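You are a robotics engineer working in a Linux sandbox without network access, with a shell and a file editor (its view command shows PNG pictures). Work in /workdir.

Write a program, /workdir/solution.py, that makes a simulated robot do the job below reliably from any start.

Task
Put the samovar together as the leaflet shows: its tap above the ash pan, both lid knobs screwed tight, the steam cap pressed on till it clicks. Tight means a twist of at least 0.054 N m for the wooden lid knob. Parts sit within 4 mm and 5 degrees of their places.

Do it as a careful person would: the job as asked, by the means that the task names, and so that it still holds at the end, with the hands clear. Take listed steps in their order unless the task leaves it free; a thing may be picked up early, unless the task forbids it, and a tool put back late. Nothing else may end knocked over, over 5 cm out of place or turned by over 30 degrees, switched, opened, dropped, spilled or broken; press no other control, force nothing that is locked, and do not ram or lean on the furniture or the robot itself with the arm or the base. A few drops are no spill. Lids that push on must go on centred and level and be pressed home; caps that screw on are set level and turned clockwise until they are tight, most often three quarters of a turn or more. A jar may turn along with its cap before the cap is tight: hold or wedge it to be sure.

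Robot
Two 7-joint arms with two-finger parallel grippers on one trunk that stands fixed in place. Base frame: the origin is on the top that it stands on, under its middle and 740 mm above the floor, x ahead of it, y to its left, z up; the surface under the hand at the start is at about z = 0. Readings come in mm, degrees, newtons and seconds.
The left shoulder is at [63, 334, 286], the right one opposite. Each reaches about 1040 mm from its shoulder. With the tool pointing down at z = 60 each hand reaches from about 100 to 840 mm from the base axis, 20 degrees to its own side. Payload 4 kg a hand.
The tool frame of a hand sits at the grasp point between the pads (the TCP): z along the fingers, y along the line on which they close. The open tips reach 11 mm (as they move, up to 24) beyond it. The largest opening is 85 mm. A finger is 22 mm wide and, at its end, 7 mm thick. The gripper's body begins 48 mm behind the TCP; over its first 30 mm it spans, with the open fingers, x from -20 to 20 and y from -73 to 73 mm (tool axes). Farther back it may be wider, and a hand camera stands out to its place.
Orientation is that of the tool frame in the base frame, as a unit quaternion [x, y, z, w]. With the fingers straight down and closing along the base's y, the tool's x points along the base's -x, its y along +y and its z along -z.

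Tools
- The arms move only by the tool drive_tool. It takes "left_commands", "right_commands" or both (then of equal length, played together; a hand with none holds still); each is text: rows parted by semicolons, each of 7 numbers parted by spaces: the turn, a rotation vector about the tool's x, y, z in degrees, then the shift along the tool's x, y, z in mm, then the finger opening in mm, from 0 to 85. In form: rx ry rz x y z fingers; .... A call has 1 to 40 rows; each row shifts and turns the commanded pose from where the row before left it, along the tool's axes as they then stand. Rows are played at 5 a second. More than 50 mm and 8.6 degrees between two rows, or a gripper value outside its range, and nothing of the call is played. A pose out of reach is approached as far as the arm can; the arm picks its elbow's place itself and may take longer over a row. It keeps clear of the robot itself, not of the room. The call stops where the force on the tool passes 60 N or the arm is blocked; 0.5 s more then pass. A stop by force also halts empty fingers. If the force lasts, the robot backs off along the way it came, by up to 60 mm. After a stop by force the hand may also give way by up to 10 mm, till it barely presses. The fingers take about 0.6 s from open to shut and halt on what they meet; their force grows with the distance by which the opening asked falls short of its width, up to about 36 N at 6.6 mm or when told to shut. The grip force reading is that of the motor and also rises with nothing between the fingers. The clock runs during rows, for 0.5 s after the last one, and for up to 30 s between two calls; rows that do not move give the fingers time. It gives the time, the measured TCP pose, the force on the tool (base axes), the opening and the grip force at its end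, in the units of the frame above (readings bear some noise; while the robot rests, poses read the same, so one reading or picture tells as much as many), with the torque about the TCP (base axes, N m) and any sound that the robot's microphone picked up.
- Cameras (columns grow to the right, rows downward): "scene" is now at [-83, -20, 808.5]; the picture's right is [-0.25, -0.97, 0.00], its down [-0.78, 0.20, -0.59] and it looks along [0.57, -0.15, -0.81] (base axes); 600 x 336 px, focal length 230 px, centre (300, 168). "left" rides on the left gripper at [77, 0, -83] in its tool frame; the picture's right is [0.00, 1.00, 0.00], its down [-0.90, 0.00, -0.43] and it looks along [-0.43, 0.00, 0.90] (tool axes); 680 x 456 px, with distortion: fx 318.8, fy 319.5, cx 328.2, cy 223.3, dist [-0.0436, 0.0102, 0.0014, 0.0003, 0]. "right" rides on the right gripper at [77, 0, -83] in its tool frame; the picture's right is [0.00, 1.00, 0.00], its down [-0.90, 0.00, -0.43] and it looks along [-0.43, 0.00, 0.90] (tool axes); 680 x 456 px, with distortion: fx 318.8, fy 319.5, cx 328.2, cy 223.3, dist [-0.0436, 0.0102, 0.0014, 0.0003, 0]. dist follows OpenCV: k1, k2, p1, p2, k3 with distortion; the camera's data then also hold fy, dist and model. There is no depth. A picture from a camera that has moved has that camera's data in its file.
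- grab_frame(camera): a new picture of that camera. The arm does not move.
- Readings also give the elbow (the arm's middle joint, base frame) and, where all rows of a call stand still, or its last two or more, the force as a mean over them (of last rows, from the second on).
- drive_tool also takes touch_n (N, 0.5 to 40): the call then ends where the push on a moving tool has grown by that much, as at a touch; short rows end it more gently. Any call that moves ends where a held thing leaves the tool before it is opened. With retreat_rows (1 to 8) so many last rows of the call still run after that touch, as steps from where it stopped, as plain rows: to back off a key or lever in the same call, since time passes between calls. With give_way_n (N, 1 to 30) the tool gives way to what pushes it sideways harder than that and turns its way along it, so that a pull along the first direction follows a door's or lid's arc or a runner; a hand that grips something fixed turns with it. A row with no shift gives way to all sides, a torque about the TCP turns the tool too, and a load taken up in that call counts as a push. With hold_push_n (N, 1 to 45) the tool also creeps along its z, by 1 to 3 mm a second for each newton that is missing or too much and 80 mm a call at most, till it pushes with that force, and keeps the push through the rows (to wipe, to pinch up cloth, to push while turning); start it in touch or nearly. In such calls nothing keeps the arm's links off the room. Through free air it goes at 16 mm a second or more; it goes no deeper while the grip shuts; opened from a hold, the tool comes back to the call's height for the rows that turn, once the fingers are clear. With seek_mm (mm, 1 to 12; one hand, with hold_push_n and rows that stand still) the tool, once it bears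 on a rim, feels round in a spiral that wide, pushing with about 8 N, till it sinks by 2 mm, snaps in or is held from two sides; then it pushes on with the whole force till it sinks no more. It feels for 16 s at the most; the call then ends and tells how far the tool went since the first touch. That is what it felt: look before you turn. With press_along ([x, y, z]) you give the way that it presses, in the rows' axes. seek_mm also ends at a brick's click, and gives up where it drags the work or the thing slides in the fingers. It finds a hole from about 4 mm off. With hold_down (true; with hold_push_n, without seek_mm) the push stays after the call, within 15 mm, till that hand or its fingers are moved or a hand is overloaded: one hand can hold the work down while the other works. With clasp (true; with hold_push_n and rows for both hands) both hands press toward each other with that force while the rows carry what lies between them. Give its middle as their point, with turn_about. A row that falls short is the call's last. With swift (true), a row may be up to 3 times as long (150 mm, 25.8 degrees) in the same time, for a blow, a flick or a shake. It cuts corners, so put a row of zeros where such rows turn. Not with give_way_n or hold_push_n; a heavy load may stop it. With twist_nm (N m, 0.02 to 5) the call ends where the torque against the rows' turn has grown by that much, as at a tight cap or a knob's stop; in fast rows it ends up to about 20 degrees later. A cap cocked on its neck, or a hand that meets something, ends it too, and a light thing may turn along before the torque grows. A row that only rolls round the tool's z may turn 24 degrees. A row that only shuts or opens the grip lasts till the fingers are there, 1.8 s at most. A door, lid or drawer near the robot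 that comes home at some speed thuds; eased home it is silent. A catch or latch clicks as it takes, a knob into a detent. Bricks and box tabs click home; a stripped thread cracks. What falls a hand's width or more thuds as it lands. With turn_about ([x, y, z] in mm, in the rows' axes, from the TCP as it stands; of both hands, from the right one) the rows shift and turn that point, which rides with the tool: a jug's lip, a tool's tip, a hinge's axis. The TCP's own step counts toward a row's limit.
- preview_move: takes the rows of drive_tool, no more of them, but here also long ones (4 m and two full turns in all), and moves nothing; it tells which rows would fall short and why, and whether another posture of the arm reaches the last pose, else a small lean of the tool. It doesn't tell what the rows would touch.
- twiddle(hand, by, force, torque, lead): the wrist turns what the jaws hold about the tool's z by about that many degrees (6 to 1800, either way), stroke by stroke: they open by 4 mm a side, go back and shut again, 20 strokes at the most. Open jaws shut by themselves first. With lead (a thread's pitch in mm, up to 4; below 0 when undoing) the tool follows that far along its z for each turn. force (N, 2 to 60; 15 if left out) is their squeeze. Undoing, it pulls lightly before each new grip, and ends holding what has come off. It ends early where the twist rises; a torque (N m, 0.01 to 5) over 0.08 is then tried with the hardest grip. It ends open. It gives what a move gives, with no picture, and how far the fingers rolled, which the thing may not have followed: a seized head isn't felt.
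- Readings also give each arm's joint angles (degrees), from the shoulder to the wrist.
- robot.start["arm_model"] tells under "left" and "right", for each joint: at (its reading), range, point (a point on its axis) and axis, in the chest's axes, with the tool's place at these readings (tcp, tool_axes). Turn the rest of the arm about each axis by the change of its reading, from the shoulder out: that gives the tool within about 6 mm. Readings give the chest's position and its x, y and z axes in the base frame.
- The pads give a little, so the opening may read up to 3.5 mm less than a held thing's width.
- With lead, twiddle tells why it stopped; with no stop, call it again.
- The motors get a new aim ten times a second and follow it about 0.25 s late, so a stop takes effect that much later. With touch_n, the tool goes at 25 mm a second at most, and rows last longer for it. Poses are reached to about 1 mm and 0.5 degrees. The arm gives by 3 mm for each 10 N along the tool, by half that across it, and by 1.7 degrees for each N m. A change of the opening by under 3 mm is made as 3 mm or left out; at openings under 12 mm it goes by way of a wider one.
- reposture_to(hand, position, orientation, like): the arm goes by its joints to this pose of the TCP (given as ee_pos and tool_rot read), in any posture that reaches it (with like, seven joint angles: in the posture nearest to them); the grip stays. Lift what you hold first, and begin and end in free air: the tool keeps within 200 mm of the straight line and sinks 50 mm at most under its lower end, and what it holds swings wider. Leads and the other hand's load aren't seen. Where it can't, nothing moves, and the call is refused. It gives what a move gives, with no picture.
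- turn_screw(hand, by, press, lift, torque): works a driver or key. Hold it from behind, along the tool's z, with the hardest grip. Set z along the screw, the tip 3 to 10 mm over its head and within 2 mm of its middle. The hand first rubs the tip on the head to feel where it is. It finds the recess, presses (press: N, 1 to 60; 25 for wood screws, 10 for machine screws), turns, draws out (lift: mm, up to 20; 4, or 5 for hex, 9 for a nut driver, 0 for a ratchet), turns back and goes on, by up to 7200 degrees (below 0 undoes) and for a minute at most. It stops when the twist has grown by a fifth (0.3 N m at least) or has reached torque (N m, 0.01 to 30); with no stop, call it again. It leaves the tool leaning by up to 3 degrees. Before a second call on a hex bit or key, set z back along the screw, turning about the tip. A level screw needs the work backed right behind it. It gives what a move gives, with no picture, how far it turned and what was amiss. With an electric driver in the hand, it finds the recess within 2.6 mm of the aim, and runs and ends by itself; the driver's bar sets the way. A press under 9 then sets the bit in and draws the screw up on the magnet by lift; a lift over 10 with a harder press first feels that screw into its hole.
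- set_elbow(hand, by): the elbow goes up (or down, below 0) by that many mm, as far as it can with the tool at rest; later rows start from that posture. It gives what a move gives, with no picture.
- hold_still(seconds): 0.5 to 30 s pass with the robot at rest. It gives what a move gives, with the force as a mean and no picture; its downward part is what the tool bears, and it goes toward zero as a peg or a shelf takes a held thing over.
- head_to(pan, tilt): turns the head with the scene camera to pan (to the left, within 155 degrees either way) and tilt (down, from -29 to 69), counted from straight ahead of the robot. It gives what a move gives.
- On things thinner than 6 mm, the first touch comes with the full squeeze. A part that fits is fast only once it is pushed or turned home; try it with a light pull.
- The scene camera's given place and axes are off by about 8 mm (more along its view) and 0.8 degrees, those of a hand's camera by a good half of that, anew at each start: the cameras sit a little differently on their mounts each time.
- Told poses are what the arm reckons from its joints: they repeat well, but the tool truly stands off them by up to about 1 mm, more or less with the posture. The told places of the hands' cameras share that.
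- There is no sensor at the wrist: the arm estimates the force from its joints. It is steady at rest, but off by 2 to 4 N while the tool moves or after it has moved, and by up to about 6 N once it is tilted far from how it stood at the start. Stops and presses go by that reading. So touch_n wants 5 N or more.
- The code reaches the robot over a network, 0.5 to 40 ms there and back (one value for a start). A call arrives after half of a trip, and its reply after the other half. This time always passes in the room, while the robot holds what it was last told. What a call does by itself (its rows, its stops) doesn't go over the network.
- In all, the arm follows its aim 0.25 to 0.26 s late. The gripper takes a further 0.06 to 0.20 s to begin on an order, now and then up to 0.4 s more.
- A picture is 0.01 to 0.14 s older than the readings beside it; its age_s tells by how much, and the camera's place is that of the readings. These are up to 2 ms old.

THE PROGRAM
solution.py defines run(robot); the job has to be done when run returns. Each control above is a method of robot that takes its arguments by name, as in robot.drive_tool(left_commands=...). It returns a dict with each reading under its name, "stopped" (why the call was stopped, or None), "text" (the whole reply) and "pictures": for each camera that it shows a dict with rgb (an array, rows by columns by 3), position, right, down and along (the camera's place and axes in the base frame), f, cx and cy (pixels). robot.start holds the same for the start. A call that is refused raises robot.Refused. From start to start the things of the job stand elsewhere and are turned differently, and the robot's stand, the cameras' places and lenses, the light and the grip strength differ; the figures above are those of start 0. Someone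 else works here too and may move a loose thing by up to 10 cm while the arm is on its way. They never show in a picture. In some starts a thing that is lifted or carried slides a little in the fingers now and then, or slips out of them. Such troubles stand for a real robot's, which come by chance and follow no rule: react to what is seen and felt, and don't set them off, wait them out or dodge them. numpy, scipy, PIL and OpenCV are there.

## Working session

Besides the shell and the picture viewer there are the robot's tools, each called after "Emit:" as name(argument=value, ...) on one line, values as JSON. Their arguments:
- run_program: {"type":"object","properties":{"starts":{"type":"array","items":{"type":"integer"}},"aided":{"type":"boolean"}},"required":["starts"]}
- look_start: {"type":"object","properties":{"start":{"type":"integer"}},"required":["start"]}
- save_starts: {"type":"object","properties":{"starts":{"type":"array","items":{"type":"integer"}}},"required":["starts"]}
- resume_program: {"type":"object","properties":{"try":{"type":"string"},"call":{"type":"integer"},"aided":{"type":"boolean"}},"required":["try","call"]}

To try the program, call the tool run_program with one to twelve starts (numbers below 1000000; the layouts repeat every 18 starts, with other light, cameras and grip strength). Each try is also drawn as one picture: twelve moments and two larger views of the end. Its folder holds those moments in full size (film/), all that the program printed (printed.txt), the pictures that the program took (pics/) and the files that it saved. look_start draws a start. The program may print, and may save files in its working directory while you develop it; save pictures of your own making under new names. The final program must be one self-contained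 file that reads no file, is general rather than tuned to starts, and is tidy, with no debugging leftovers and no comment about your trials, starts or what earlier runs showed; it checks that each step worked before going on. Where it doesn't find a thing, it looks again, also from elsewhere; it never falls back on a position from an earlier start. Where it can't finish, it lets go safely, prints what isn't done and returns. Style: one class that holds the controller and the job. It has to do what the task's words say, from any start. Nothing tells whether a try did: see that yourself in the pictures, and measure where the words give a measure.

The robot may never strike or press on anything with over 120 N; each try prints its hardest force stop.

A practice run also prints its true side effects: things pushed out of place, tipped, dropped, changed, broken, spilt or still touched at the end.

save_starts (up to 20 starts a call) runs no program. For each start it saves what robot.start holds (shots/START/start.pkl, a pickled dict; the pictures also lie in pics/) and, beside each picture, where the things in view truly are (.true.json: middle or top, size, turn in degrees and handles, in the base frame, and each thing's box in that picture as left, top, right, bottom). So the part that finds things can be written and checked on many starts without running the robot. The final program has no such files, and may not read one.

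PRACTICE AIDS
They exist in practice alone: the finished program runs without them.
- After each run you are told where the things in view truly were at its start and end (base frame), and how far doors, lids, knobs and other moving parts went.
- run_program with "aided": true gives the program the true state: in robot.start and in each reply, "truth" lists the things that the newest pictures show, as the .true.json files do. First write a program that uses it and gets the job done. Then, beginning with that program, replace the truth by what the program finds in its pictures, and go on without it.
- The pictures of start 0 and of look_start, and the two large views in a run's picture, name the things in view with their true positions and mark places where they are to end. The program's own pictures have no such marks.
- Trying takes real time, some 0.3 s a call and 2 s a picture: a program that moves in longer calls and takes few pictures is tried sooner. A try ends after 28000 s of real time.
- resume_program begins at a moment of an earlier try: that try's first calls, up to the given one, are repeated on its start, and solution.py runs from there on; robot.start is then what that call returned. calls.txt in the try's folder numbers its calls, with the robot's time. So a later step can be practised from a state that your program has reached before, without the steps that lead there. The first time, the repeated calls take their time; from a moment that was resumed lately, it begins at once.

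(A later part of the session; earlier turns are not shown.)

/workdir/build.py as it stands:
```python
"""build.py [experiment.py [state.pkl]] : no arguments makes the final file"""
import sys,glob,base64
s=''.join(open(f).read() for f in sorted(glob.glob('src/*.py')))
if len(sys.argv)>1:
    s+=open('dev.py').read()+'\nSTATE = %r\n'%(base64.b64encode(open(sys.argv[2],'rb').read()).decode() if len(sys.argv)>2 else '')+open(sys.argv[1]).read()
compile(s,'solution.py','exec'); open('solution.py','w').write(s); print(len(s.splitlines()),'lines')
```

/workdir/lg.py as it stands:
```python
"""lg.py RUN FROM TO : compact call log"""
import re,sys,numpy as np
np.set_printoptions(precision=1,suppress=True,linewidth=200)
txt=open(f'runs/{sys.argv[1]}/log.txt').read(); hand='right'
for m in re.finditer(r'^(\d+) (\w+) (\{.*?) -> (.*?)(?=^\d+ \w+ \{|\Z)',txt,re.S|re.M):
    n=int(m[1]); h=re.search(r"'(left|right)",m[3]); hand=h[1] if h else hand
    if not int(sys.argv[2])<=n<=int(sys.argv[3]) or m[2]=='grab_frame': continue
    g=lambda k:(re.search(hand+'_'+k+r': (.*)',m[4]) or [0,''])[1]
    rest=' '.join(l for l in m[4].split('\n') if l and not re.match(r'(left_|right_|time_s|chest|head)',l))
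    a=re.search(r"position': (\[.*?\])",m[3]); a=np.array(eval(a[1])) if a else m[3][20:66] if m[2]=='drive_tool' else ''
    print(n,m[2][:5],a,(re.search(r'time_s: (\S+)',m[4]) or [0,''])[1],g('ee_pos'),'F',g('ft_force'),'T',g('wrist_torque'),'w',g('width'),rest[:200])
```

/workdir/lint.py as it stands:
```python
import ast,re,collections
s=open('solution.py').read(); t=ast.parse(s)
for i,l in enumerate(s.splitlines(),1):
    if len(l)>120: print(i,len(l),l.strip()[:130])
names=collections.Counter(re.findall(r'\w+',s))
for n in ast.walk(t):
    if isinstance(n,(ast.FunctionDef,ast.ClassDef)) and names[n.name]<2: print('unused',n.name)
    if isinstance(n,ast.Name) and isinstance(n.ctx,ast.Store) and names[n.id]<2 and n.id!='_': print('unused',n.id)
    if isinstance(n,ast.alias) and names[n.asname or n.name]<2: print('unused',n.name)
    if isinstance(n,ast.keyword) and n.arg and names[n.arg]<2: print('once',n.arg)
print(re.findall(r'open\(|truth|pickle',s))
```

```bash
cd /workdir && sed -n '/^20[0-9] /,$p' runs/044_start301/lines.txt | cut -c1-170 | head -60; python lg.py runs/044_start301 252 256 2>/dev/null | cut -c1-330 || python lg.py 044_start301 252 256 | cut -c1-330
```

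```text
202  grip w4.0 F 36.8 0.66 [0.9 0.8 0.4] err [ 1.5 -0.1  0.2] -0.6 t0
208  load boiler 0.63/0.66/412 w4.0 [-0.1  0.1 -0.2] [-0.  0. -0.]  err [1.1 0.7 1.5] -0.3 t0  lag [ 0.4  0.9 -0.3]
210  load boiler 0.60/0.66/411 w4.0 [ 0.   0.1 -0.3] [-0.1 -0.1 -0.1]  err [1.1 1.  0.9] -0.3 t0  lag [0.1 0.2 0.3]
210 bring foot 0.70/564 [ 0.2 -0.5 -0. ] y0.2 t0.0 err [ 1.3 -0.  -0. ] -0.2 t0
211  lag [-0.3  0.5 -0.5]
212  load boiler 0.60/0.66/403 w4.0 [-0.   0.1 -0.3] [-0.1 -0.  -0.1]  err [0.8 0.2 0.8] -0.3 t0  lag [-0.3  0.5 -0.5]
215  load boiler 0.62/0.66/406 w4.0 [-0.1  0.  -0.2] [-0.   0.1 -0.1]  err [1.4 0.5 0.8] -0.3 t0  lag [-0.3  0.7 -0.5]
215  in boiler pecks 1 [-0.1 -0.2  5.5] F [1.0, -0.7, -4.6]
216 MOVED drive_tool samovar foot [ 8. -3.  0. -6.  0.]
218 confirm boiler 0.00/0 [0. 0. 0.] y0.0 t0.0 err [-7.   3.4  0.3] 8.7 t0
226 review boiler 0.59/1002 [ 7.9 -3.3 -0.6] y-8.6 t0.1 err [ 0.9  0.1 -0.3] 0.1 t0
226 review foot 0.65/254 [-0.3 -0.1 -0. ] y-6.8 t0.0 err [ 0.9 -0.5 -0. ] -0.9 t0
226 review boiler 0.59/992 [ 0.4 -0.1 -0.3] y-1.2 t0.0 err [ 0.9 -0.2  0. ] 0.7 t0
226 GAUGE 0.78/98 gap 2.1 true y -21.0
226 REVIEW t339 boiler -0.3/-2
234 inspect boiler 0.66/1181 [ 0.4  0.1 -1.2] y-0.3 t0.2 err [ 1.3 -0.1 -0.4] 0.4 t0
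234 PLAN tap plug t352 right gc 0.0 turn 0 spin 0 cost 9.0
238 reach_for tap plug 0.65/82 [-0.4  0.3  0. ] y-1.3 t0.0 err [ 1.  -0.2  0. ] 0.2 t0
242  grip w27.6 F 39.8 0.62 [ 0.3 -0.2  0.3] err [ 1.4 -0.2  0. ] 0.5 t1
247  load tap plug 0.66/0.62/87 w27.6 [ 0.1 -0.  -0.1] [-0.1 -0.7  0. ]  err [ 0.8  0.2 -0.5] -0.1 t0  lag [ 0.  -0.3 -0.2]
249  load tap plug 0.60/0.62/89 w27.6 [ 0.1  0.  -0.2] [ 0.  -0.6 -0. ]  err [ 1.4 -0.3 -0.3] -0.1 t0  lag [ 0.1 -0.6  0.6]
249 bring boiler 0.57/712 [ 0.1  0.  -0.1] y-0.1 t0.0 err [ 1.4 -0.1  0.2] 0.4 t0
251  lag [ 0.1  0.1 -0. ]
252  load tap plug 0.63/0.62/87 w27.6 [0.1 0.1 0.1] [ 0.2 -0.2 -0. ]  err [ 1.5 -0.1  0.3] -0.1 t0  lag [ 0.1  0.1 -0. ]
254 MOVED drive_tool samovar foot [-3.  4.  0. -6.  0.]
254 MOVED drive_tool samovar boiler [-2.  3.  0. -3.  0.]
255  load tap plug 0.57/0.62/66 w27.6 [-0.4  0.1  2.1] [-0.2 -6.1  0. ] ADOPT cerr [-1.   0.2 -4. ] t9/6 stop lag [-1.1 -0.4  0. ]
255  in tap plug pecks 1 [-3.2  0.   9.2] F [-0.4, -0.2, 0.2]
258 confirm tap plug 0.00/0 [0. 0. 0.] y0.0 t0.0 err [3.6 1.  0. ] 3.8 t0
265 review boiler 0.56/948 [-2.6  4.8 -0.6] y-3.2 t0.2 err [ 1.8  0.3 -0.3] 0.2 t0
265 review foot 0.68/273 [ 0.3 -0.4 -0.1] y-5.6 t0.0 err [ 1.6 -0.  -0.1] -0.6 t0
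265 review boiler 0.54/952 [-0.4  0.7 -0.2] y2.2 t0.0 err [1.7 0.6 0.1] -0.1 t0
265 review tap plug 0.61/103 [ 0.1 -0.3  0. ] y-0.8 t0.0 err [1.1 0.1 0. ] -0.4 t0
265 GAUGE 0.76/108 gap 3.0 true y -22.0
265 REVIEW t391 boiler 1.5/1 tap plug 0.4/1
273 inspect tap plug 0.59/101 [-0.1  0.4  0.4] y-0.6 t0.7 err [ 1.   0.6 -0.6] -1.1 t0
283 review boiler 0.57/970 [ 0.1 -0.1 -0.4] y0.0 t0.1 err [ 1.8  0.4 -0.1] -0.1 t0
283 review foot 0.74/255 [-0.3  0.1 -0.1] y0.2 t0.0 err [ 1.3 -0.1 -0.1] -0.4 t0
283 review boiler 0.57/958 [ 0.2 -0.2 -0.1] y-0.1 t0.0 err [1.6 0.3 0.2] 0.0 t0
283 review tap plug 0.63/101 [-0.  -0.3  0. ] y1.5 t0.0 err [0.9 0.2 0. ] 0.6 t0
283 GAUGE 0.78/99 gap 3.0 true y -22.0
283 REVIEW t419 boiler 1.4/1 tap plug 1.2/1
283 end t419 wall {'drive_tool': 234, 'reposture_to': 96, 'grab_frame': 60} cpu 51 MB 831
```

```bash
cd /workdir && python build.py && python lint.py | grep -v "^once" && cp solution.py final_045.py && rm -rf src_045 && cp -r src src_045
```

```text
2181 lines
unused __init__
[]
```

Emit:
run_program(starts=[320,321,322,323,324,325,326,327,328,329,330,331])

```text
start 320: the program ran to its end; ended at 1732 s after 899 calls; force stops 0; side effects: hw sam crown on the floor; picture: runs/045_start320/film.png
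truly, at the start (base frame, mm): samovar foot middle [496.0, -201.0, 42.0], turned 83.0 degrees; fire grate middle [619.0, -459.0, 22.0], turned 89.0 degrees; samovar boiler middle [459.0, -430.0, 71.0], turned 89.0 degrees; flue pipe middle [397.0, -566.0, 83.0], turned 89.0 degrees; boiler lid middle [435.0, 15.0, 19.0], turned 90.0 degrees; teapot crown middle [565.0, -10.0, 29.0], turned 90.0 degrees; porcelain teapot middle [510.0, 170.0, 41.0], turned 180.0 degrees; tea strainer middle [635.0, 150.0, 29.0], turned 90.0 degrees; teapot lid middle [389.0, 170.0, 23.0], turned 90.0 degrees; ash pan middle [621.0, -354.0, 21.0], turned 89.0 degrees; tap plug middle [494.0, -571.0, 35.0], turned 89.0 degrees; wooden lid knob middle [640.0, -35.0, 21.0], turned 90.0 degrees; wooden lid knob middle [640.0, 20.0, 21.0], turned 90.0 degrees; steam cap middle [640.0, 75.0, 17.0], turned 90.0 degrees; boiler board middle [511.0, -457.0, 11.0], turned 89.0 degrees; samovar leaflet middle [219.0, 62.0, 133.0], turned 94.0 degrees
truly, at the end (base frame, mm): samovar foot middle [496.0, -201.0, 42.0], turned 83.0 degrees; fire grate middle [495.0, -201.0, 76.0], turned 119.0 degrees; samovar boiler middle [609.0, -290.0, 63.0], turned 81.0 degrees; teapot crown middle [1751.0, -766.0, -719.0], turned -44.0 degrees; porcelain teapot middle [510.0, 164.0, 41.0], turned 173.0 degrees; tea strainer middle [635.0, 150.0, 29.0], turned 90.0 degrees; teapot lid middle [389.0, 170.0, 23.0], turned 90.0 degrees; ash pan middle [514.0, -204.0, 33.0], turned 83.0 degrees; tap plug middle [652.0, -249.0, 29.0], turned 88.0 degrees; teal t-shirt middle [184.0, -661.0, 31.0], its own corners (two of the hem, then the upper outer ends) [[150.0, -633.0, 2.0], [208.0, -644.0, 1.0], [270.0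, -629.0, 1.0], [136.0, -698.0, 1.0]], the middle of its top edge [241.0, -676.0, 22.0], 20% lying open; boiler board middle [511.0, -457.0, 11.0], turned 89.0 degrees
Setback with the flue pipe: it slipped out of the fingers.
Setback with the teapot: nothing bears it.
Setback with the teapot: it stands a little differently than was thought.
Setback with the teapot: the samovar has been moved.
Stopped: the boiler is where no hand can take it.
Not done: the boiler is not on, the tap plug is not on, the flue pipe is not on, the lid is not on, the crown is not on, the teapot is not on, the strainer is not on, the teapot lid is not on.

start 321: the program ran to its end; ended at 1271 s after 652 calls; force stops 0; side effects: none; picture: runs/045_start321/film.png
truly, at the start (base frame, mm): samovar foot middle [505.0, -216.0, 42.0], turned 91.0 degrees; fire grate middle [610.0, -456.0, 22.0], turned 91.0 degrees; samovar boiler middle [449.0, -434.0, 71.0], turned 91.0 degrees; flue pipe middle [392.0, -572.0, 83.0], turned 91.0 degrees; boiler lid middle [448.0, 12.0, 19.0], turned 90.0 degrees; teapot crown middle [578.0, -13.0, 29.0], turned 90.0 degrees; porcelain teapot middle [523.0, 167.0, 41.0], turned -180.0 degrees; tea strainer middle [648.0, 147.0, 29.0], turned 90.0 degrees; teapot lid middle [402.0, 167.0, 23.0], turned 90.0 degrees; ash pan middle [608.0, -351.0, 21.0], turned 91.0 degrees; tap plug middle [489.0, -573.0, 35.0], turned 91.0 degrees; wooden lid knob middle [653.0, -38.0, 21.0], turned 90.0 degrees; wooden lid knob middle [653.0, 17.0, 21.0], turned 90.0 degrees; steam cap middle [653.0, 72.0, 17.0], turned 90.0 degrees; boiler board middle [502.0, -458.0, 11.0], turned 91.0 degrees; teapot board middle [528.0, 87.0, 4.0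], turned 90.0 degrees
truly, at the end (base frame, mm): samovar foot middle [511.0, -219.0, 42.0], turned 83.0 degrees; fire grate middle [511.0, -219.0, 76.0], turned 121.0 degrees; samovar boiler middle [537.0, -222.0, 135.0], turned 81.0 degrees; flue pipe middle [510.0, -218.0, 167.0], turned 154.0 degrees; boiler lid middle [510.0, -218.0, 201.0], turned 82.0 degrees; teapot crown middle [510.0, -218.0, 249.0], turned 53.0 degrees; porcelain teapot middle [510.0, -219.0, 295.0], turned 83.0 degrees; tea strainer middle [509.0, -218.0, 317.0], turned 53.0 degrees; teapot lid middle [509.0, -217.0, 346.0], turned 53.0 degrees; ash pan middle [529.0, -221.0, 33.0], turned 83.0 degrees; tap plug middle [604.0, -233.0, 128.0], turned 82.0 degrees; wooden lid knob middle [503.0, -265.0, 216.0], turned 10.0 degrees; wooden lid knob middle [516.0, -171.0, 216.0], turned 107.0 degrees; steam cap middle [466.0, -212.0, 212.0], turned 14.0 degrees; teal t-shirt middle [184.0, -661.0, 31.0], its own corners (two of the hem, then the upper outer ends) [[150.0, -633.0, 2.0], [208.0, -644.0, 1.0], [270.0, -629.0, 1.0], [136.0, -698.0, 1.0]], the middle of its top edge [241.0, -676.0, 22.0], 20% lying open; boiler board middle [502.0, -458.0, 11.0], turned 91.0 degrees
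Setback with the ash pan: it slipped out of the fingers.
The samovar is assembled.

start 322: the program ran to its end; ended at 1071 s after 553 calls; force stops 0; side effects: none; picture: runs/045_start322/film.png
truly, at the start (base frame, mm): samovar foot middle [514.0, -176.0, 42.0], turned 109.0 degrees; fire grate middle [618.0, -460.0, 22.0], turned 92.0 degrees; samovar boiler middle [457.0, -439.0, 71.0], turned 92.0 degrees; flue pipe middle [402.0, -578.0, 83.0], turned 92.0 degrees; boiler lid middle [433.0, 20.0, 19.0], turned 89.0 degrees; teapot crown middle [563.0, -8.0, 29.0], turned 89.0 degrees; porcelain teapot middle [512.0, 173.0, 41.0], turned 179.0 degrees; tea strainer middle [636.0, 150.0, 29.0], turned 89.0 degrees; teapot lid middle [391.0, 176.0, 23.0], turned 89.0 degrees; ash pan middle [614.0, -355.0, 21.0], turned 92.0 degrees; tap plug middle [499.0, -578.0, 35.0], turned 92.0 degrees; wooden lid knob middle [637.0, -35.0, 21.0], turned 89.0 degrees; wooden lid knob middle [638.0, 20.0, 21.0], turned 89.0 degrees; steam cap middle [640.0, 75.0, 17.0], turned 89.0 degrees; boiler board middle [511.0, -463.0, 11.0], turned 92.0 degrees; teapot board middle [515.0, 93.0, 4.0], turned 89.0 degrees
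truly, at the end (base frame, mm): samovar foot middle [514.0, -176.0, 42.0], turned 109.0 degrees; fire grate middle [514.0, -176.0, 76.0], turned 109.0 degrees; samovar boiler middle [539.0, -168.0, 135.0], turned 109.0 degrees; flue pipe middle [513.0, -177.0, 167.0], turned 136.0 degrees; boiler lid middle [513.0, -176.0, 201.0], turned 107.0 degrees; teapot crown middle [513.0, -177.0, 249.0], turned 77.0 degrees; porcelain teapot middle [514.0, -176.0, 295.0], turned 109.0 degrees; tea strainer middle [513.0, -175.0, 317.0], turned 77.0 degrees; teapot lid middle [514.0, -175.0, 346.0], turned 48.0 degrees; ash pan middle [532.0, -169.0, 33.0], turned 109.0 degrees; tap plug middle [603.0, -146.0, 128.0], turned 107.0 degrees; wooden lid knob middle [527.0, -221.0, 216.0], turned 40.0 degrees; wooden lid knob middle [499.0, -131.0, 216.0], turned 39.0 degrees; steam cap middle [471.0, -189.0, 212.0], turned 36.0 degrees; teal t-shirt middle [184.0, -661.0, 31.0], its own corners (two of the hem, then the upper outer ends) [[150.0, -633.0, 2.0], [208.0, -644.0, 1.0], [270.0, -629.0, 1.0], [136.0, -698.0, 1.0]], the middle of its top edge [241.0, -676.0, 22.0], 20% lying open; boiler board middle [511.0, -463.0, 11.0], turned 92.0 degrees
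The samovar is assembled.

start 323: the program ran to its end; ended at 1110 s after 563 calls; force stops 0; side effects: none; picture: runs/045_start323/film.png
truly, at the start (base frame, mm): samovar foot middle [499.0, -180.0, 42.0], turned 57.0 degrees; fire grate middle [623.0, -450.0, 22.0], turned 90.0 degrees; samovar boiler middle [462.0, -425.0, 71.0], turned 90.0 degrees; flue pipe middle [403.0, -562.0, 83.0], turned 90.0 degrees; boiler lid middle [427.0, 24.0, 19.0], turned 88.0 degrees; teapot crown middle [556.0, -6.0, 29.0], turned 88.0 degrees; porcelain teapot middle [508.0, 176.0, 41.0], turned 178.0 degrees; tea strainer middle [632.0, 152.0, 29.0], turned 88.0 degrees; teapot lid middle [387.0, 181.0, 23.0], turned 88.0 degrees; ash pan middle [622.0, -345.0, 21.0], turned 90.0 degrees; tap plug middle [500.0, -565.0, 35.0], turned 90.0 degrees; wooden lid knob middle [630.0, -33.0, 21.0], turned 88.0 degrees; wooden lid knob middle [632.0, 22.0, 21.0], turned 88.0 degrees; steam cap middle [635.0, 76.0, 17.0], turned 88.0 degrees; boiler board middle [515.0, -450.0, 11.0], turned 90.0 degrees; samovar leaflet middle [209.0, 58.0, 133.0], turned 88.0 degrees
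truly, at the end (base frame, mm): samovar foot middle [499.0, -180.0, 42.0], turned 57.0 degrees; fire grate middle [498.0, -180.0, 76.0], turned 129.0 degrees; samovar boiler middle [520.0, -195.0, 135.0], turned 55.0 degrees; flue pipe middle [498.0, -180.0, 167.0], turned 144.0 degrees; boiler lid middle [499.0, -180.0, 201.0], turned 56.0 degrees; teapot crown middle [498.0, -180.0, 249.0], turned 85.0 degrees; porcelain teapot middle [499.0, -181.0, 295.0], turned 57.0 degrees; tea strainer middle [498.0, -179.0, 317.0], turned 55.0 degrees; teapot lid middle [498.0, -179.0, 346.0], turned 55.0 degrees; ash pan middle [515.0, -190.0, 33.0], turned 57.0 degrees; wooden lid knob middle [472.0, -219.0, 216.0], turned 166.0 degrees; wooden lid knob middle [525.0, -141.0, 216.0], turned 82.0 degrees; steam cap middle [462.0, -155.0, 212.0], turned -11.0 degrees; teal t-shirt middle [184.0, -661.0, 31.0], its own corners (two of the hem, then the upper outer ends) [[150.0, -633.0, 2.0], [208.0, -644.0, 1.0], [270.0, -629.0, 1.0], [136.0, -698.0, 1.0]], the middle of its top edge [241.0, -676.0, 22.0], 20% lying open; boiler board middle [515.0, -450.0, 11.0], turned 90.0 degrees
The samovar is assembled.

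start 324: the program ran to its end; ended at 1285 s after 657 calls; force stops 0; side effects: none; picture: runs/045_start324/film.png
truly, at the start (base frame, mm): samovar foot middle [506.0, -165.0, 42.0], turned 58.0 degrees; fire grate middle [609.0, -456.0, 22.0], turned 89.0 degrees; samovar boiler middle [449.0, -428.0, 71.0], turned 89.0 degrees; flue pipe middle [388.0, -564.0, 83.0], turned 89.0 degrees; boiler lid middle [445.0, 39.0, 19.0], turned 90.0 degrees; teapot crown middle [575.0, 13.0, 29.0], turned 90.0 degrees; porcelain teapot middle [521.0, 193.0, 41.0], turned 180.0 degrees; tea strainer middle [646.0, 172.0, 29.0], turned 90.0 degrees; teapot lid middle [400.0, 194.0, 23.0], turned 90.0 degrees; ash pan middle [610.0, -351.0, 21.0], turned 89.0 degrees; tap plug middle [485.0, -569.0, 35.0], turned 89.0 degrees; wooden lid knob middle [650.0, -13.0, 21.0], turned 90.0 degrees; wooden lid knob middle [650.0, 42.0, 21.0], turned 90.0 degrees; steam cap middle [651.0, 97.0, 17.0], turned 90.0 degrees; boiler board middle [501.0, -454.0, 11.0], turned 89.0 degrees; samovar leaflet middle [206.0, 71.0, 133.0], turned 93.0 degrees
truly, at the end (base frame, mm): samovar foot middle [506.0, -165.0, 42.0], turned 58.0 degrees; fire grate middle [505.0, -165.0, 76.0], turned 130.0 degrees; samovar boiler middle [528.0, -179.0, 135.0], turned 58.0 degrees; flue pipe middle [504.0, -164.0, 167.0], turned 147.0 degrees; boiler lid middle [505.0, -165.0, 201.0], turned 56.0 degrees; teapot crown middle [505.0, -165.0, 249.0], turned 87.0 degrees; porcelain teapot middle [507.0, -165.0, 295.0], turned 57.0 degrees; tea strainer middle [507.0, -164.0, 317.0], turned 56.0 degrees; teapot lid middle [507.0, -165.0, 346.0], turned 57.0 degrees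; ash pan middle [522.0, -175.0, 33.0], turned 58.0 degrees; tap plug middle [585.0, -215.0, 128.0], turned -123.0 degrees; wooden lid knob middle [479.0, -204.0, 216.0], turned 33.0 degrees; wooden lid knob middle [531.0, -126.0, 216.0], turned 76.0 degrees; steam cap middle [468.0, -141.0, 212.0], turned 123.0 degrees; teal t-shirt middle [184.0, -661.0, 31.0], its own corners (two of the hem, then the upper outer ends) [[150.0, -633.0, 2.0], [208.0, -644.0, 1.0], [270.0, -629.0, 1.0], [136.0, -698.0, 1.0]], the middle of its top edge [241.0, -676.0, 22.0], 20% lying open; boiler board middle [501.0, -454.0, 11.0], turned 89.0 degrees
Setback with the grate: it slipped out of the fingers.
Setback with the grate: it slipped out of the fingers.
Setback with the tap plug: it slipped out of the fingers.
The samovar is assembled.

start 325: the program ran to its end; ended at 1058 s after 555 calls; force stops 0; side effects: none; picture: runs/045_start325/film.png
truly, at the start (base frame, mm): samovar foot middle [503.0, -195.0, 42.0], turned 73.0 degrees; fire grate middle [608.0, -451.0, 22.0], turned 91.0 degrees; samovar boiler middle [447.0, -428.0, 71.0], turned 91.0 degrees; flue pipe middle [389.0, -566.0, 83.0], turned 91.0 degrees; boiler lid middle [439.0, 22.0, 19.0], turned 89.0 degrees; teapot crown middle [568.0, -4.0, 29.0], turned 89.0 degrees; porcelain teapot middle [515.0, 176.0, 41.0], turned 179.0 degrees; tea strainer middle [640.0, 155.0, 29.0], turned 89.0 degrees; teapot lid middle [394.0, 177.0, 23.0], turned 89.0 degrees; ash pan middle [605.0, -346.0, 21.0], turned 91.0 degrees; tap plug middle [486.0, -568.0, 35.0], turned 91.0 degrees; wooden lid knob middle [643.0, -30.0, 21.0], turned 89.0 degrees; wooden lid knob middle [644.0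, 25.0, 21.0], turned 89.0 degrees; steam cap middle [644.0, 80.0, 17.0], turned 89.0 degrees; boiler board middle [500.0, -453.0, 11.0], turned 91.0 degrees; samovar leaflet middle [228.0, 56.0, 133.0], turned 89.0 degrees
truly, at the end (base frame, mm): samovar foot middle [503.0, -195.0, 42.0], turned 73.0 degrees; fire grate middle [503.0, -194.0, 76.0], turned 109.0 degrees; samovar boiler middle [527.0, -203.0, 135.0], turned 71.0 degrees; flue pipe middle [501.0, -194.0, 167.0], turned 161.0 degrees; boiler lid middle [502.0, -194.0, 201.0], turned 70.0 degrees; teapot crown middle [501.0, -194.0, 249.0], turned 72.0 degrees; porcelain teapot middle [503.0, -194.0, 295.0], turned 73.0 degrees; tea strainer middle [503.0, -194.0, 317.0], turned 71.0 degrees; teapot lid middle [504.0, -195.0, 346.0], turned 73.0 degrees; ash pan middle [521.0, -200.0, 33.0], turned 73.0 degrees; tap plug middle [591.0, -225.0, 128.0], turned 71.0 degrees; wooden lid knob middle [486.0, -238.0, 216.0], turned 2.0 degrees; wooden lid knob middle [518.0, -150.0, 216.0], turned 159.0 degrees; steam cap middle [461.0, -179.0, 212.0], turned 69.0 degrees; teal t-shirt middle [184.0, -661.0, 31.0], its own corners (two of the hem, then the upper outer ends) [[150.0, -633.0, 2.0], [208.0, -644.0, 1.0], [270.0, -629.0, 1.0], [136.0, -698.0, 1.0]], the middle of its top edge [241.0, -676.0, 22.0], 20% lying open; boiler board middle [500.0, -453.0, 11.0], turned 91.0 degrees
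The samovar is assembled.

start 326: the program ran to its end; ended at 1161 s after 596 calls; force stops 0; side effects: none; picture: runs/045_start326/film.png
truly, at the start (base frame, mm): samovar foot middle [474.0, -212.0, 42.0], turned 100.0 degrees; fire grate middle [614.0, -462.0, 22.0], turned 90.0 degrees; samovar boiler middle [453.0, -437.0, 71.0], turned 90.0 degrees; flue pipe middle [394.0, -575.0, 83.0], turned 90.0 degrees; boiler lid middle [443.0, 16.0, 19.0], turned 90.0 degrees; teapot crown middle [573.0, -9.0, 29.0], turned 90.0 degrees; porcelain teapot middle [519.0, 171.0, 41.0], turned 180.0 degrees; tea strainer middle [643.0, 151.0, 29.0], turned 90.0 degrees; teapot lid middle [397.0, 171.0, 23.0], turned 90.0 degrees; ash pan middle [613.0, -357.0, 21.0], turned 90.0 degrees; tap plug middle [491.0, -577.0, 35.0], turned 90.0 degrees; wooden lid knob middle [648.0, -34.0, 21.0], turned 90.0 degrees; wooden lid knob middle [648.0, 21.0, 21.0], turned 90.0 degrees; steam cap middle [648.0, 76.0, 17.0], turned 90.0 degrees; boiler board middle [506.0, -462.0, 11.0], turned 90.0 degrees; teapot board middle [523.0, 91.0, 4.0], turned 90.0 degrees
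truly, at the end (base frame, mm): samovar foot middle [474.0, -212.0, 42.0], turned 100.0 degrees; samovar boiler middle [500.0, -207.0, 135.0], turned 99.0 degrees; flue pipe middle [473.0, -211.0, 167.0], turned 130.0 degrees; boiler lid middle [473.0, -211.0, 201.0], turned 98.0 degrees; teapot crown middle [473.0, -211.0, 249.0], turned 94.0 degrees; porcelain teapot middle [474.0, -213.0, 295.0], turned 100.0 degrees; tea strainer middle [474.0, -212.0, 317.0], turned 69.0 degrees; teapot lid middle [473.0, -211.0, 346.0], turned 39.0 degrees; tap plug middle [566.0, -197.0, 128.0], turned 98.0 degrees; wooden lid knob middle [480.0, -258.0, 216.0], turned 30.0 degrees; wooden lid knob middle [467.0, -165.0, 216.0], turned 30.0 degrees; teal t-shirt middle [184.0, -661.0, 31.0], its own corners (two of the hem, then the upper outer ends) [[150.0, -633.0, 2.0], [208.0, -644.0, 1.0], [270.0, -629.0, 1.0], [136.0, -698.0, 1.0]], the middle of its top edge [241.0, -676.0, 22.0], 20% lying open; boiler board middle [506.0, -462.0, 11.0], turned 90.0 degrees
Setback with the crown: it is not where it was.
The samovar is assembled.

start 327: the program ran to its end; ended at 1059 s after 525 calls; force stops 0; side effects: none; picture: runs/045_start327/film.png
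truly, at the start (base frame, mm): samovar foot middle [511.0, -157.0, 42.0], turned 94.0 degrees; fire grate middle [616.0, -458.0, 22.0], turned 88.0 degrees; samovar boiler middle [456.0, -427.0, 71.0], turned 88.0 degrees; flue pipe middle [392.0, -562.0, 83.0], turned 88.0 degrees; boiler lid middle [435.0, 15.0, 19.0], turned 90.0 degrees; teapot crown middle [565.0, -10.0, 29.0], turned 90.0 degrees; porcelain teapot middle [510.0, 170.0, 41.0], turned 180.0 degrees; tea strainer middle [635.0, 150.0, 29.0], turned 90.0 degrees; teapot lid middle [389.0, 170.0, 23.0], turned 90.0 degrees; ash pan middle [619.0, -353.0, 21.0], turned 88.0 degrees; tap plug middle [489.0, -568.0, 35.0], turned 88.0 degrees; wooden lid knob middle [640.0, -35.0, 21.0], turned 90.0 degrees; wooden lid knob middle [640.0, 20.0, 21.0], turned 90.0 degrees; steam cap middle [640.0, 75.0, 17.0], turned 90.0 degrees; teapot board middle [515.0, 90.0, 4.0], turned 90.0 degrees; boiler board middle [508.0, -454.0, 11.0], turned 88.0 degrees
truly, at the end (base frame, mm): samovar foot middle [511.0, -156.0, 42.0], turned 94.0 degrees; fire grate middle [511.0, -156.0, 76.0], turned 130.0 degrees; samovar boiler middle [539.0, -153.0, 135.0], turned 96.0 degrees; flue pipe middle [512.0, -156.0, 167.0], turned 154.0 degrees; boiler lid middle [512.0, -156.0, 201.0], turned 94.0 degrees; teapot crown middle [511.0, -156.0, 249.0], turned 64.0 degrees; porcelain teapot middle [511.0, -156.0, 295.0], turned 94.0 degrees; tea strainer middle [510.0, -157.0, 317.0], turned 88.0 degrees; teapot lid middle [510.0, -157.0, 346.0], turned 64.0 degrees; ash pan middle [530.0, -156.0, 33.0], turned 94.0 degrees; wooden lid knob middle [515.0, -203.0, 216.0], turned 27.0 degrees; wooden lid knob middle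 [509.0, -109.0, 216.0], turned 116.0 degrees; steam cap middle [468.0, -158.0, 212.0], turned 25.0 degrees; teal t-shirt middle [184.0, -661.0, 31.0], its own corners (two of the hem, then the upper outer ends) [[150.0, -633.0, 2.0], [208.0, -644.0, 1.0], [270.0, -629.0, 1.0], [136.0, -698.0, 1.0]], the middle of its top edge [241.0, -676.0, 22.0], 20% lying open; boiler board middle [508.0, -454.0, 11.0], turned 88.0 degrees
The samovar is assembled.

start 328: the program ran to its end; ended at 1164 s after 584 calls; force stops 0; side effects: none; picture: runs/045_start328/film.png
truly, at the start (base frame, mm): samovar foot middle [502.0, -197.0, 42.0], turned 104.0 degrees; fire grate middle [615.0, -466.0, 22.0], turned 87.0 degrees; samovar boiler middle [456.0, -433.0, 71.0], turned 87.0 degrees; flue pipe middle [390.0, -567.0, 83.0], turned 87.0 degrees; boiler lid middle [449.0, 22.0, 19.0], turned 91.0 degrees; teapot crown middle [580.0, -1.0, 29.0], turned 91.0 degrees; porcelain teapot middle [522.0, 178.0, 41.0], turned -179.0 degrees; tea strainer middle [648.0, 160.0, 29.0], turned 91.0 degrees; teapot lid middle [401.0, 176.0, 23.0], turned 91.0 degrees; ash pan middle [620.0, -361.0, 21.0], turned 87.0 degrees; tap plug middle [487.0, -575.0, 35.0], turned 87.0 degrees; wooden lid knob middle [655.0, -25.0, 21.0], turned 91.0 degrees; wooden lid knob middle [654.0, 30.0, 21.0], turned 91.0 degrees; steam cap middle [654.0, 85.0, 17.0], turned 91.0 degrees; boiler board middle [508.0, -460.0, 11.0], turned 87.0 degrees; samovar leaflet middle [236.0, 68.0, 133.0], turned 91.0 degrees
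truly, at the end (base frame, mm): samovar foot middle [502.0, -214.0, 42.0], turned 105.0 degrees; samovar boiler middle [529.0, -208.0, 135.0], turned 104.0 degrees; flue pipe middle [502.0, -215.0, 167.0], turned 133.0 degrees; boiler lid middle [503.0, -214.0, 201.0], turned 105.0 degrees; teapot crown middle [502.0, -215.0, 249.0], turned 75.0 degrees; porcelain teapot middle [503.0, -215.0, 295.0], turned 105.0 degrees; tea strainer middle [502.0, -214.0, 317.0], turned 74.0 degrees; teapot lid middle [502.0, -214.0, 346.0], turned 46.0 degrees; wooden lid knob middle [491.0, -169.0, 216.0], turned 131.0 degrees; wooden lid knob middle [514.0, -260.0, 216.0], turned 0.0 degrees; steam cap middle [460.0, -226.0, 212.0], turned 42.0 degrees; teal t-shirt middle [184.0, -661.0, 31.0], its own corners (two of the hem, then the upper outer ends) [[150.0, -633.0, 2.0], [208.0, -644.0, 1.0], [270.0, -629.0, 1.0], [136.0, -698.0, 1.0]], the middle of its top edge [241.0, -676.0, 22.0], 20% lying open; boiler board middle [508.0, -460.0, 11.0], turned 87.0 degrees
Setback with the right knob: it is not where it was.
The samovar is assembled.

start 329: the program ran to its end; ended at 1181 s after 584 calls; force stops 0; side effects: none; picture: runs/045_start329/film.png
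truly, at the start (base frame, mm): samovar foot middle [378.0, 84.0, 42.0], turned 56.0 degrees; fire grate middle [268.0, -197.0, 22.0], turned 46.0 degrees; samovar boiler middle [171.0, -66.0, 71.0], turned 46.0 degrees; flue pipe middle [33.0, -122.0, 83.0], turned 46.0 degrees; boiler lid middle [469.0, 257.0, 19.0], turned 52.0 degrees; teapot crown middle [556.0, 157.0, 29.0], turned 52.0 degrees; porcelain teapot middle [624.0, 332.0, 41.0], turned 142.0 degrees; tea strainer middle [710.0, 239.0, 29.0], turned 52.0 degrees; teapot lid middle [529.0, 407.0, 23.0], turned 52.0 degrees; ash pan middle [341.0, -121.0, 21.0], turned 46.0 degrees; tap plug middle [100.0, -192.0, 35.0], turned 46.0 degrees; wooden lid knob middle [599.0, 91.0, 21.0], turned 52.0 degrees; wooden lid knob middle [634.0, 134.0, 21.0], turned 52.0 degrees; steam cap middle [668.0, 177.0, 17.0], turned 52.0 degrees; samovar leaflet middle [374.0, 519.0, 133.0], turned 43.0 degrees; teapot board middle [579.0, 267.0, 4.0], turned 52.0 degrees
truly, at the end (base frame, mm): samovar foot middle [376.0, 61.0, 42.0], turned 43.0 degrees; samovar boiler middle [394.0, 41.0, 135.0], turned 43.0 degrees; flue pipe middle [376.0, 61.0, 167.0], turned 82.0 degrees; boiler lid middle [376.0, 61.0, 201.0], turned 41.0 degrees; teapot crown middle [375.0, 61.0, 249.0], turned 34.0 degrees; porcelain teapot middle [375.0, 61.0, 295.0], turned 43.0 degrees; tea strainer middle [376.0, 61.0, 317.0], turned 35.0 degrees; teapot lid middle [377.0, 61.0, 346.0], turned 4.0 degrees; ash pan middle [389.0, 46.0, 33.0], turned 43.0 degrees; tap plug middle [440.0, -8.0, 128.0], turned 43.0 degrees; wooden lid knob middle [340.0, 30.0, 216.0], turned -6.0 degrees; wooden lid knob middle [411.0, 91.0, 216.0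], turned 57.0 degrees; steam cap middle [347.0, 94.0, 212.0], turned -36.0 degrees; samovar leaflet middle [374.0, 519.0, 133.0], turned 43.0 degrees
The samovar is assembled.

start 330: the program ran to its end; ended at 1154 s after 597 calls; force stops 0; side effects: none; picture: runs/045_start330/film.png
truly, at the start (base frame, mm): samovar foot middle [474.0, -153.0, 42.0], turned 97.0 degrees; fire grate middle [611.0, -449.0, 22.0], turned 91.0 degrees; samovar boiler middle [450.0, -426.0, 71.0], turned 91.0 degrees; flue pipe middle [392.0, -564.0, 83.0], turned 91.0 degrees; boiler lid middle [443.0, 37.0, 19.0], turned 88.0 degrees; teapot crown middle [572.0, 6.0, 29.0], turned 88.0 degrees; porcelain teapot middle [524.0, 188.0, 41.0], turned 178.0 degrees; tea strainer middle [648.0, 163.0, 29.0], turned 88.0 degrees; teapot lid middle [403.0, 193.0, 23.0], turned 88.0 degrees; ash pan middle [608.0, -344.0, 21.0], turned 91.0 degrees; tap plug middle [489.0, -566.0, 35.0], turned 91.0 degrees; wooden lid knob middle [646.0, -22.0, 21.0], turned 88.0 degrees; wooden lid knob middle [648.0, 33.0, 21.0], turned 88.0 degrees; steam cap middle [650.0, 88.0, 17.0], turned 88.0 degrees; boiler board middle [503.0, -450.0, 11.0], turned 91.0 degrees; teapot board middle [526.0, 108.0, 4.0], turned 88.0 degrees
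truly, at the end (base frame, mm): samovar foot middle [474.0, -153.0, 42.0], turned 97.0 degrees; fire grate middle [475.0, -152.0, 76.0], turned 132.0 degrees; samovar boiler middle [500.0, -149.0, 135.0], turned 97.0 degrees; flue pipe middle [473.0, -152.0, 167.0], turned 156.0 degrees; boiler lid middle [473.0, -152.0, 201.0], turned 98.0 degrees; teapot crown middle [473.0, -152.0, 249.0], turned 58.0 degrees; porcelain teapot middle [474.0, -152.0, 295.0], turned 96.0 degrees; tea strainer middle [474.0, -152.0, 317.0], turned 94.0 degrees; teapot lid middle [475.0, -152.0, 346.0], turned 64.0 degrees; ash pan middle [493.0, -150.0, 33.0], turned 97.0 degrees; tap plug middle [567.0, -140.0, 128.0], turned -84.0 degrees; wooden lid knob middle [480.0, -198.0, 216.0], turned 71.0 degrees; wooden lid knob middle [467.0, -105.0, 216.0], turned 119.0 degrees; steam cap middle [430.0, -158.0, 212.0], turned 68.0 degrees; teal t-shirt middle [184.0, -661.0, 31.0], its own corners (two of the hem, then the upper outer ends) [[150.0, -633.0, 2.0], [208.0, -644.0, 1.0], [270.0, -629.0, 1.0], [136.0, -698.0, 1.0]], the middle of its top edge [241.0, -676.0, 22.0], 20% lying open; boiler board middle [503.0, -450.0, 11.0], turned 91.0 degrees
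Setback with the tap plug: it slipped out of the fingers.
Setback with the left knob: nothing bears it.
The samovar is assembled.

start 331: the program ran to its end; ended at 1030 s after 520 calls; force stops 0; side effects: none; picture: runs/045_start331/film.png
truly, at the start (base frame, mm): samovar foot middle [472.0, -209.0, 42.0], turned 88.0 degrees; fire grate middle [626.0, -457.0, 22.0], turned 88.0 degrees; samovar boiler middle [466.0, -427.0, 71.0], turned 88.0 degrees; flue pipe middle [402.0, -562.0, 83.0], turned 88.0 degrees; boiler lid middle [435.0, 15.0, 19.0], turned 90.0 degrees; teapot crown middle [565.0, -10.0, 29.0], turned 90.0 degrees; porcelain teapot middle [510.0, 170.0, 41.0], turned 180.0 degrees; tea strainer middle [635.0, 150.0, 29.0], turned 90.0 degrees; teapot lid middle [389.0, 170.0, 23.0], turned 90.0 degrees; ash pan middle [628.0, -352.0, 21.0], turned 88.0 degrees; tap plug middle [499.0, -568.0, 35.0], turned 88.0 degrees; wooden lid knob middle [640.0, -35.0, 21.0], turned 90.0 degrees; wooden lid knob middle [640.0, 20.0, 21.0], turned 90.0 degrees; steam cap middle [640.0, 75.0, 17.0], turned 90.0 degrees; teapot board middle [515.0, 90.0, 4.0], turned 90.0 degrees; boiler board middle [518.0, -453.0, 11.0], turned 88.0 degrees
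truly, at the end (base frame, mm): samovar foot middle [472.0, -209.0, 42.0], turned 88.0 degrees; fire grate middle [473.0, -209.0, 76.0], turned 124.0 degrees; samovar boiler middle [498.0, -210.0, 135.0], turned 87.0 degrees; flue pipe middle [471.0, -208.0, 167.0], turned 148.0 degrees; boiler lid middle [472.0, -208.0, 201.0], turned 87.0 degrees; teapot crown middle [471.0, -208.0, 249.0], turned 63.0 degrees; porcelain teapot middle [472.0, -209.0, 295.0], turned 87.0 degrees; tea strainer middle [471.0, -208.0, 317.0], turned 58.0 degrees; teapot lid middle [472.0, -208.0, 346.0], turned 58.0 degrees; ash pan middle [491.0, -210.0, 33.0], turned 88.0 degrees; wooden lid knob middle [469.0, -255.0, 216.0], turned 20.0 degrees; wooden lid knob middle [474.0, -161.0, 216.0], turned 106.0 degrees; steam cap middle [428.0, -205.0, 212.0], turned 19.0 degrees; teal t-shirt middle [184.0, -661.0, 31.0], its own corners (two of the hem, then the upper outer ends) [[150.0, -633.0, 2.0], [208.0, -644.0, 1.0], [270.0, -629.0, 1.0], [136.0, -698.0, 1.0]], the middle of its top edge [241.0, -676.0, 22.0], 20% lying open; boiler board middle [518.0, -453.0, 11.0], turned 88.0 degrees
The samovar is assembled.
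```

View /workdir/runs/045_start320/film.png

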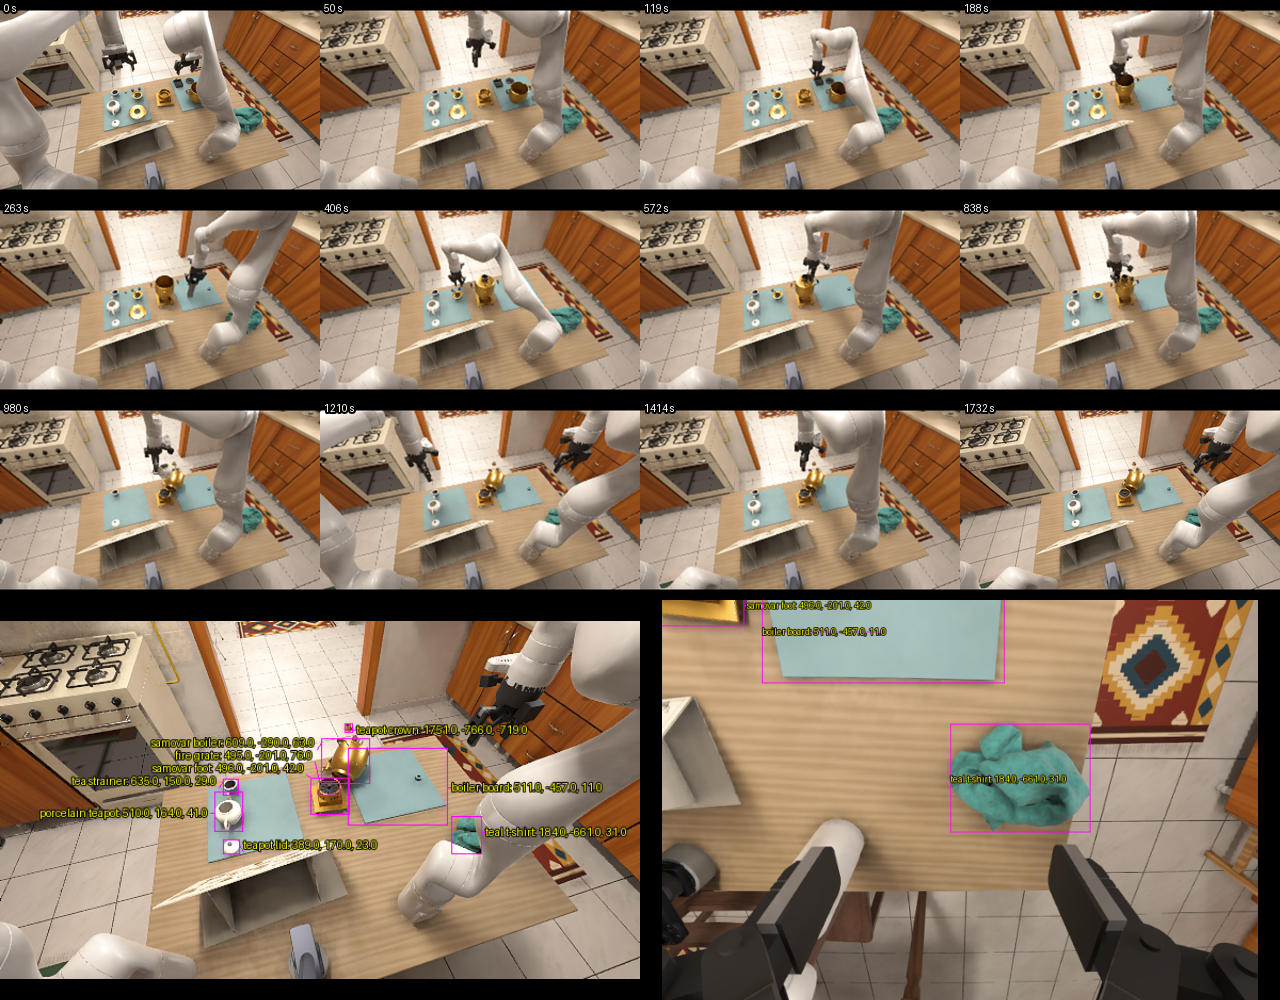

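```bash
cd /workdir && ls runs/045_start320 && cat pv.py && grep -n -i "heard\|stop" runs/045_start320/calls.txt | cut -c1-200 | tail -30; sed -n 1,3p runs/045_start320/calls.txt | cut -c1-200
```

```text
calls.txt
film
film.png
pics
printed.txt
solution.py
"""pv.py RUN FROM TO [scale] : pictures of a final-file run by call number"""
import sys,glob,cv2,numpy as np,dat
def pics(run):
    ns=[int(l.split()[0]) for l in open(f'runs/{run}/calls.txt') if 'grab_frame' in l]
    fs=sorted([f for f in glob.glob(f'runs/{run}/pics/*.png') if not f.split('/')[-1].startswith('000_') and 'scene' not in f],key=lambda f:int(f.split('/')[-1].split('_')[0]))
    return dict(zip(ns,fs))
if __name__=='__main__':
    k=float(sys.argv[4]) if len(sys.argv)>4 else .5; ims=[]
    for n,f in pics(sys.argv[1]).items():
        if int(sys.argv[2])<=n<=int(sys.argv[3]):
            im=cv2.resize(cv2.imread(f)[::-1,::-1],None,fx=k,fy=k,interpolation=cv2.INTER_AREA); cv2.putText(im,str(n),(2,14),0,.5,(0,0,255),2); ims.append(im)
    cv2.imwrite('pics/a.png',dat.tile(ims,1400))
1 2.4 s drive_tool
2 6.1 s drive_tool
3 11.7 s reposture_to
```

```bash
cd /workdir && awk '$2>900 && $2<1000' runs/045_start320/calls.txt | awk '{printf "%s:%s:%s ", $1,$2,substr($4,1,4)}'; A=$(awk '$2>925{print $1; exit}' runs/045_start320/calls.txt); B=$(awk '$2>990{print $1; exit}' runs/045_start320/calls.txt); python pv.py 045_start320 $A $B 0.5
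```

```text
418:908.3:twid 419:909.6:driv 420:911.1:driv 421:912.3:driv 422:912.3:grab 423:915.9:repo 424:917.1:repo 425:917.8:driv 426:917.8:grab 427:920.2:driv 428:922.4:repo 429:923.5:repo 430:924.2:driv 431:924.2:grab 432:927.5:repo 433:929.0:repo 434:930.6:driv 435:930.6:grab 436:931.9:driv 437:933.9:driv 438:935.5:driv 439:935.5:grab 440:937.2:driv 441:939.8:repo 442:940.5:driv 443:940.5:grab 444:942.3:driv 445:942.3:grab 446:943.9:driv 447:943.9:grab 448:944.9:driv 449:948.1:driv 450:948.1:grab 451:949.1:driv 452:950.6:driv 453:951.7:driv 454:951.8:grab 455:953.5:repo 456:957.2:repo 457:958.4:repo 458:959.7:driv 459:959.7:grab 460:961.1:driv 461:964.0:driv 462:965.1:driv 463:965.1:grab 464:966.6:driv 465:968.8:driv 466:971.6:repo 467:974.1:repo 468:974.8:driv 469:974.8:grab 470:977.1:driv 471:977.1:grab 472:978.7:driv 473:978.7:grab 474:979.8:driv 475:982.5:driv 476:982.5:grab 477:984.3:driv 478:985.7:repo 479:987.4:driv 480:989.9:repo 481:990.6:driv 482:990.6:grab 483:992.0:driv 484:993.5:driv 485:995.0:driv 486:996.1:driv 487:997.5:repo 488:998.4:driv 489:998.4:grab 
```

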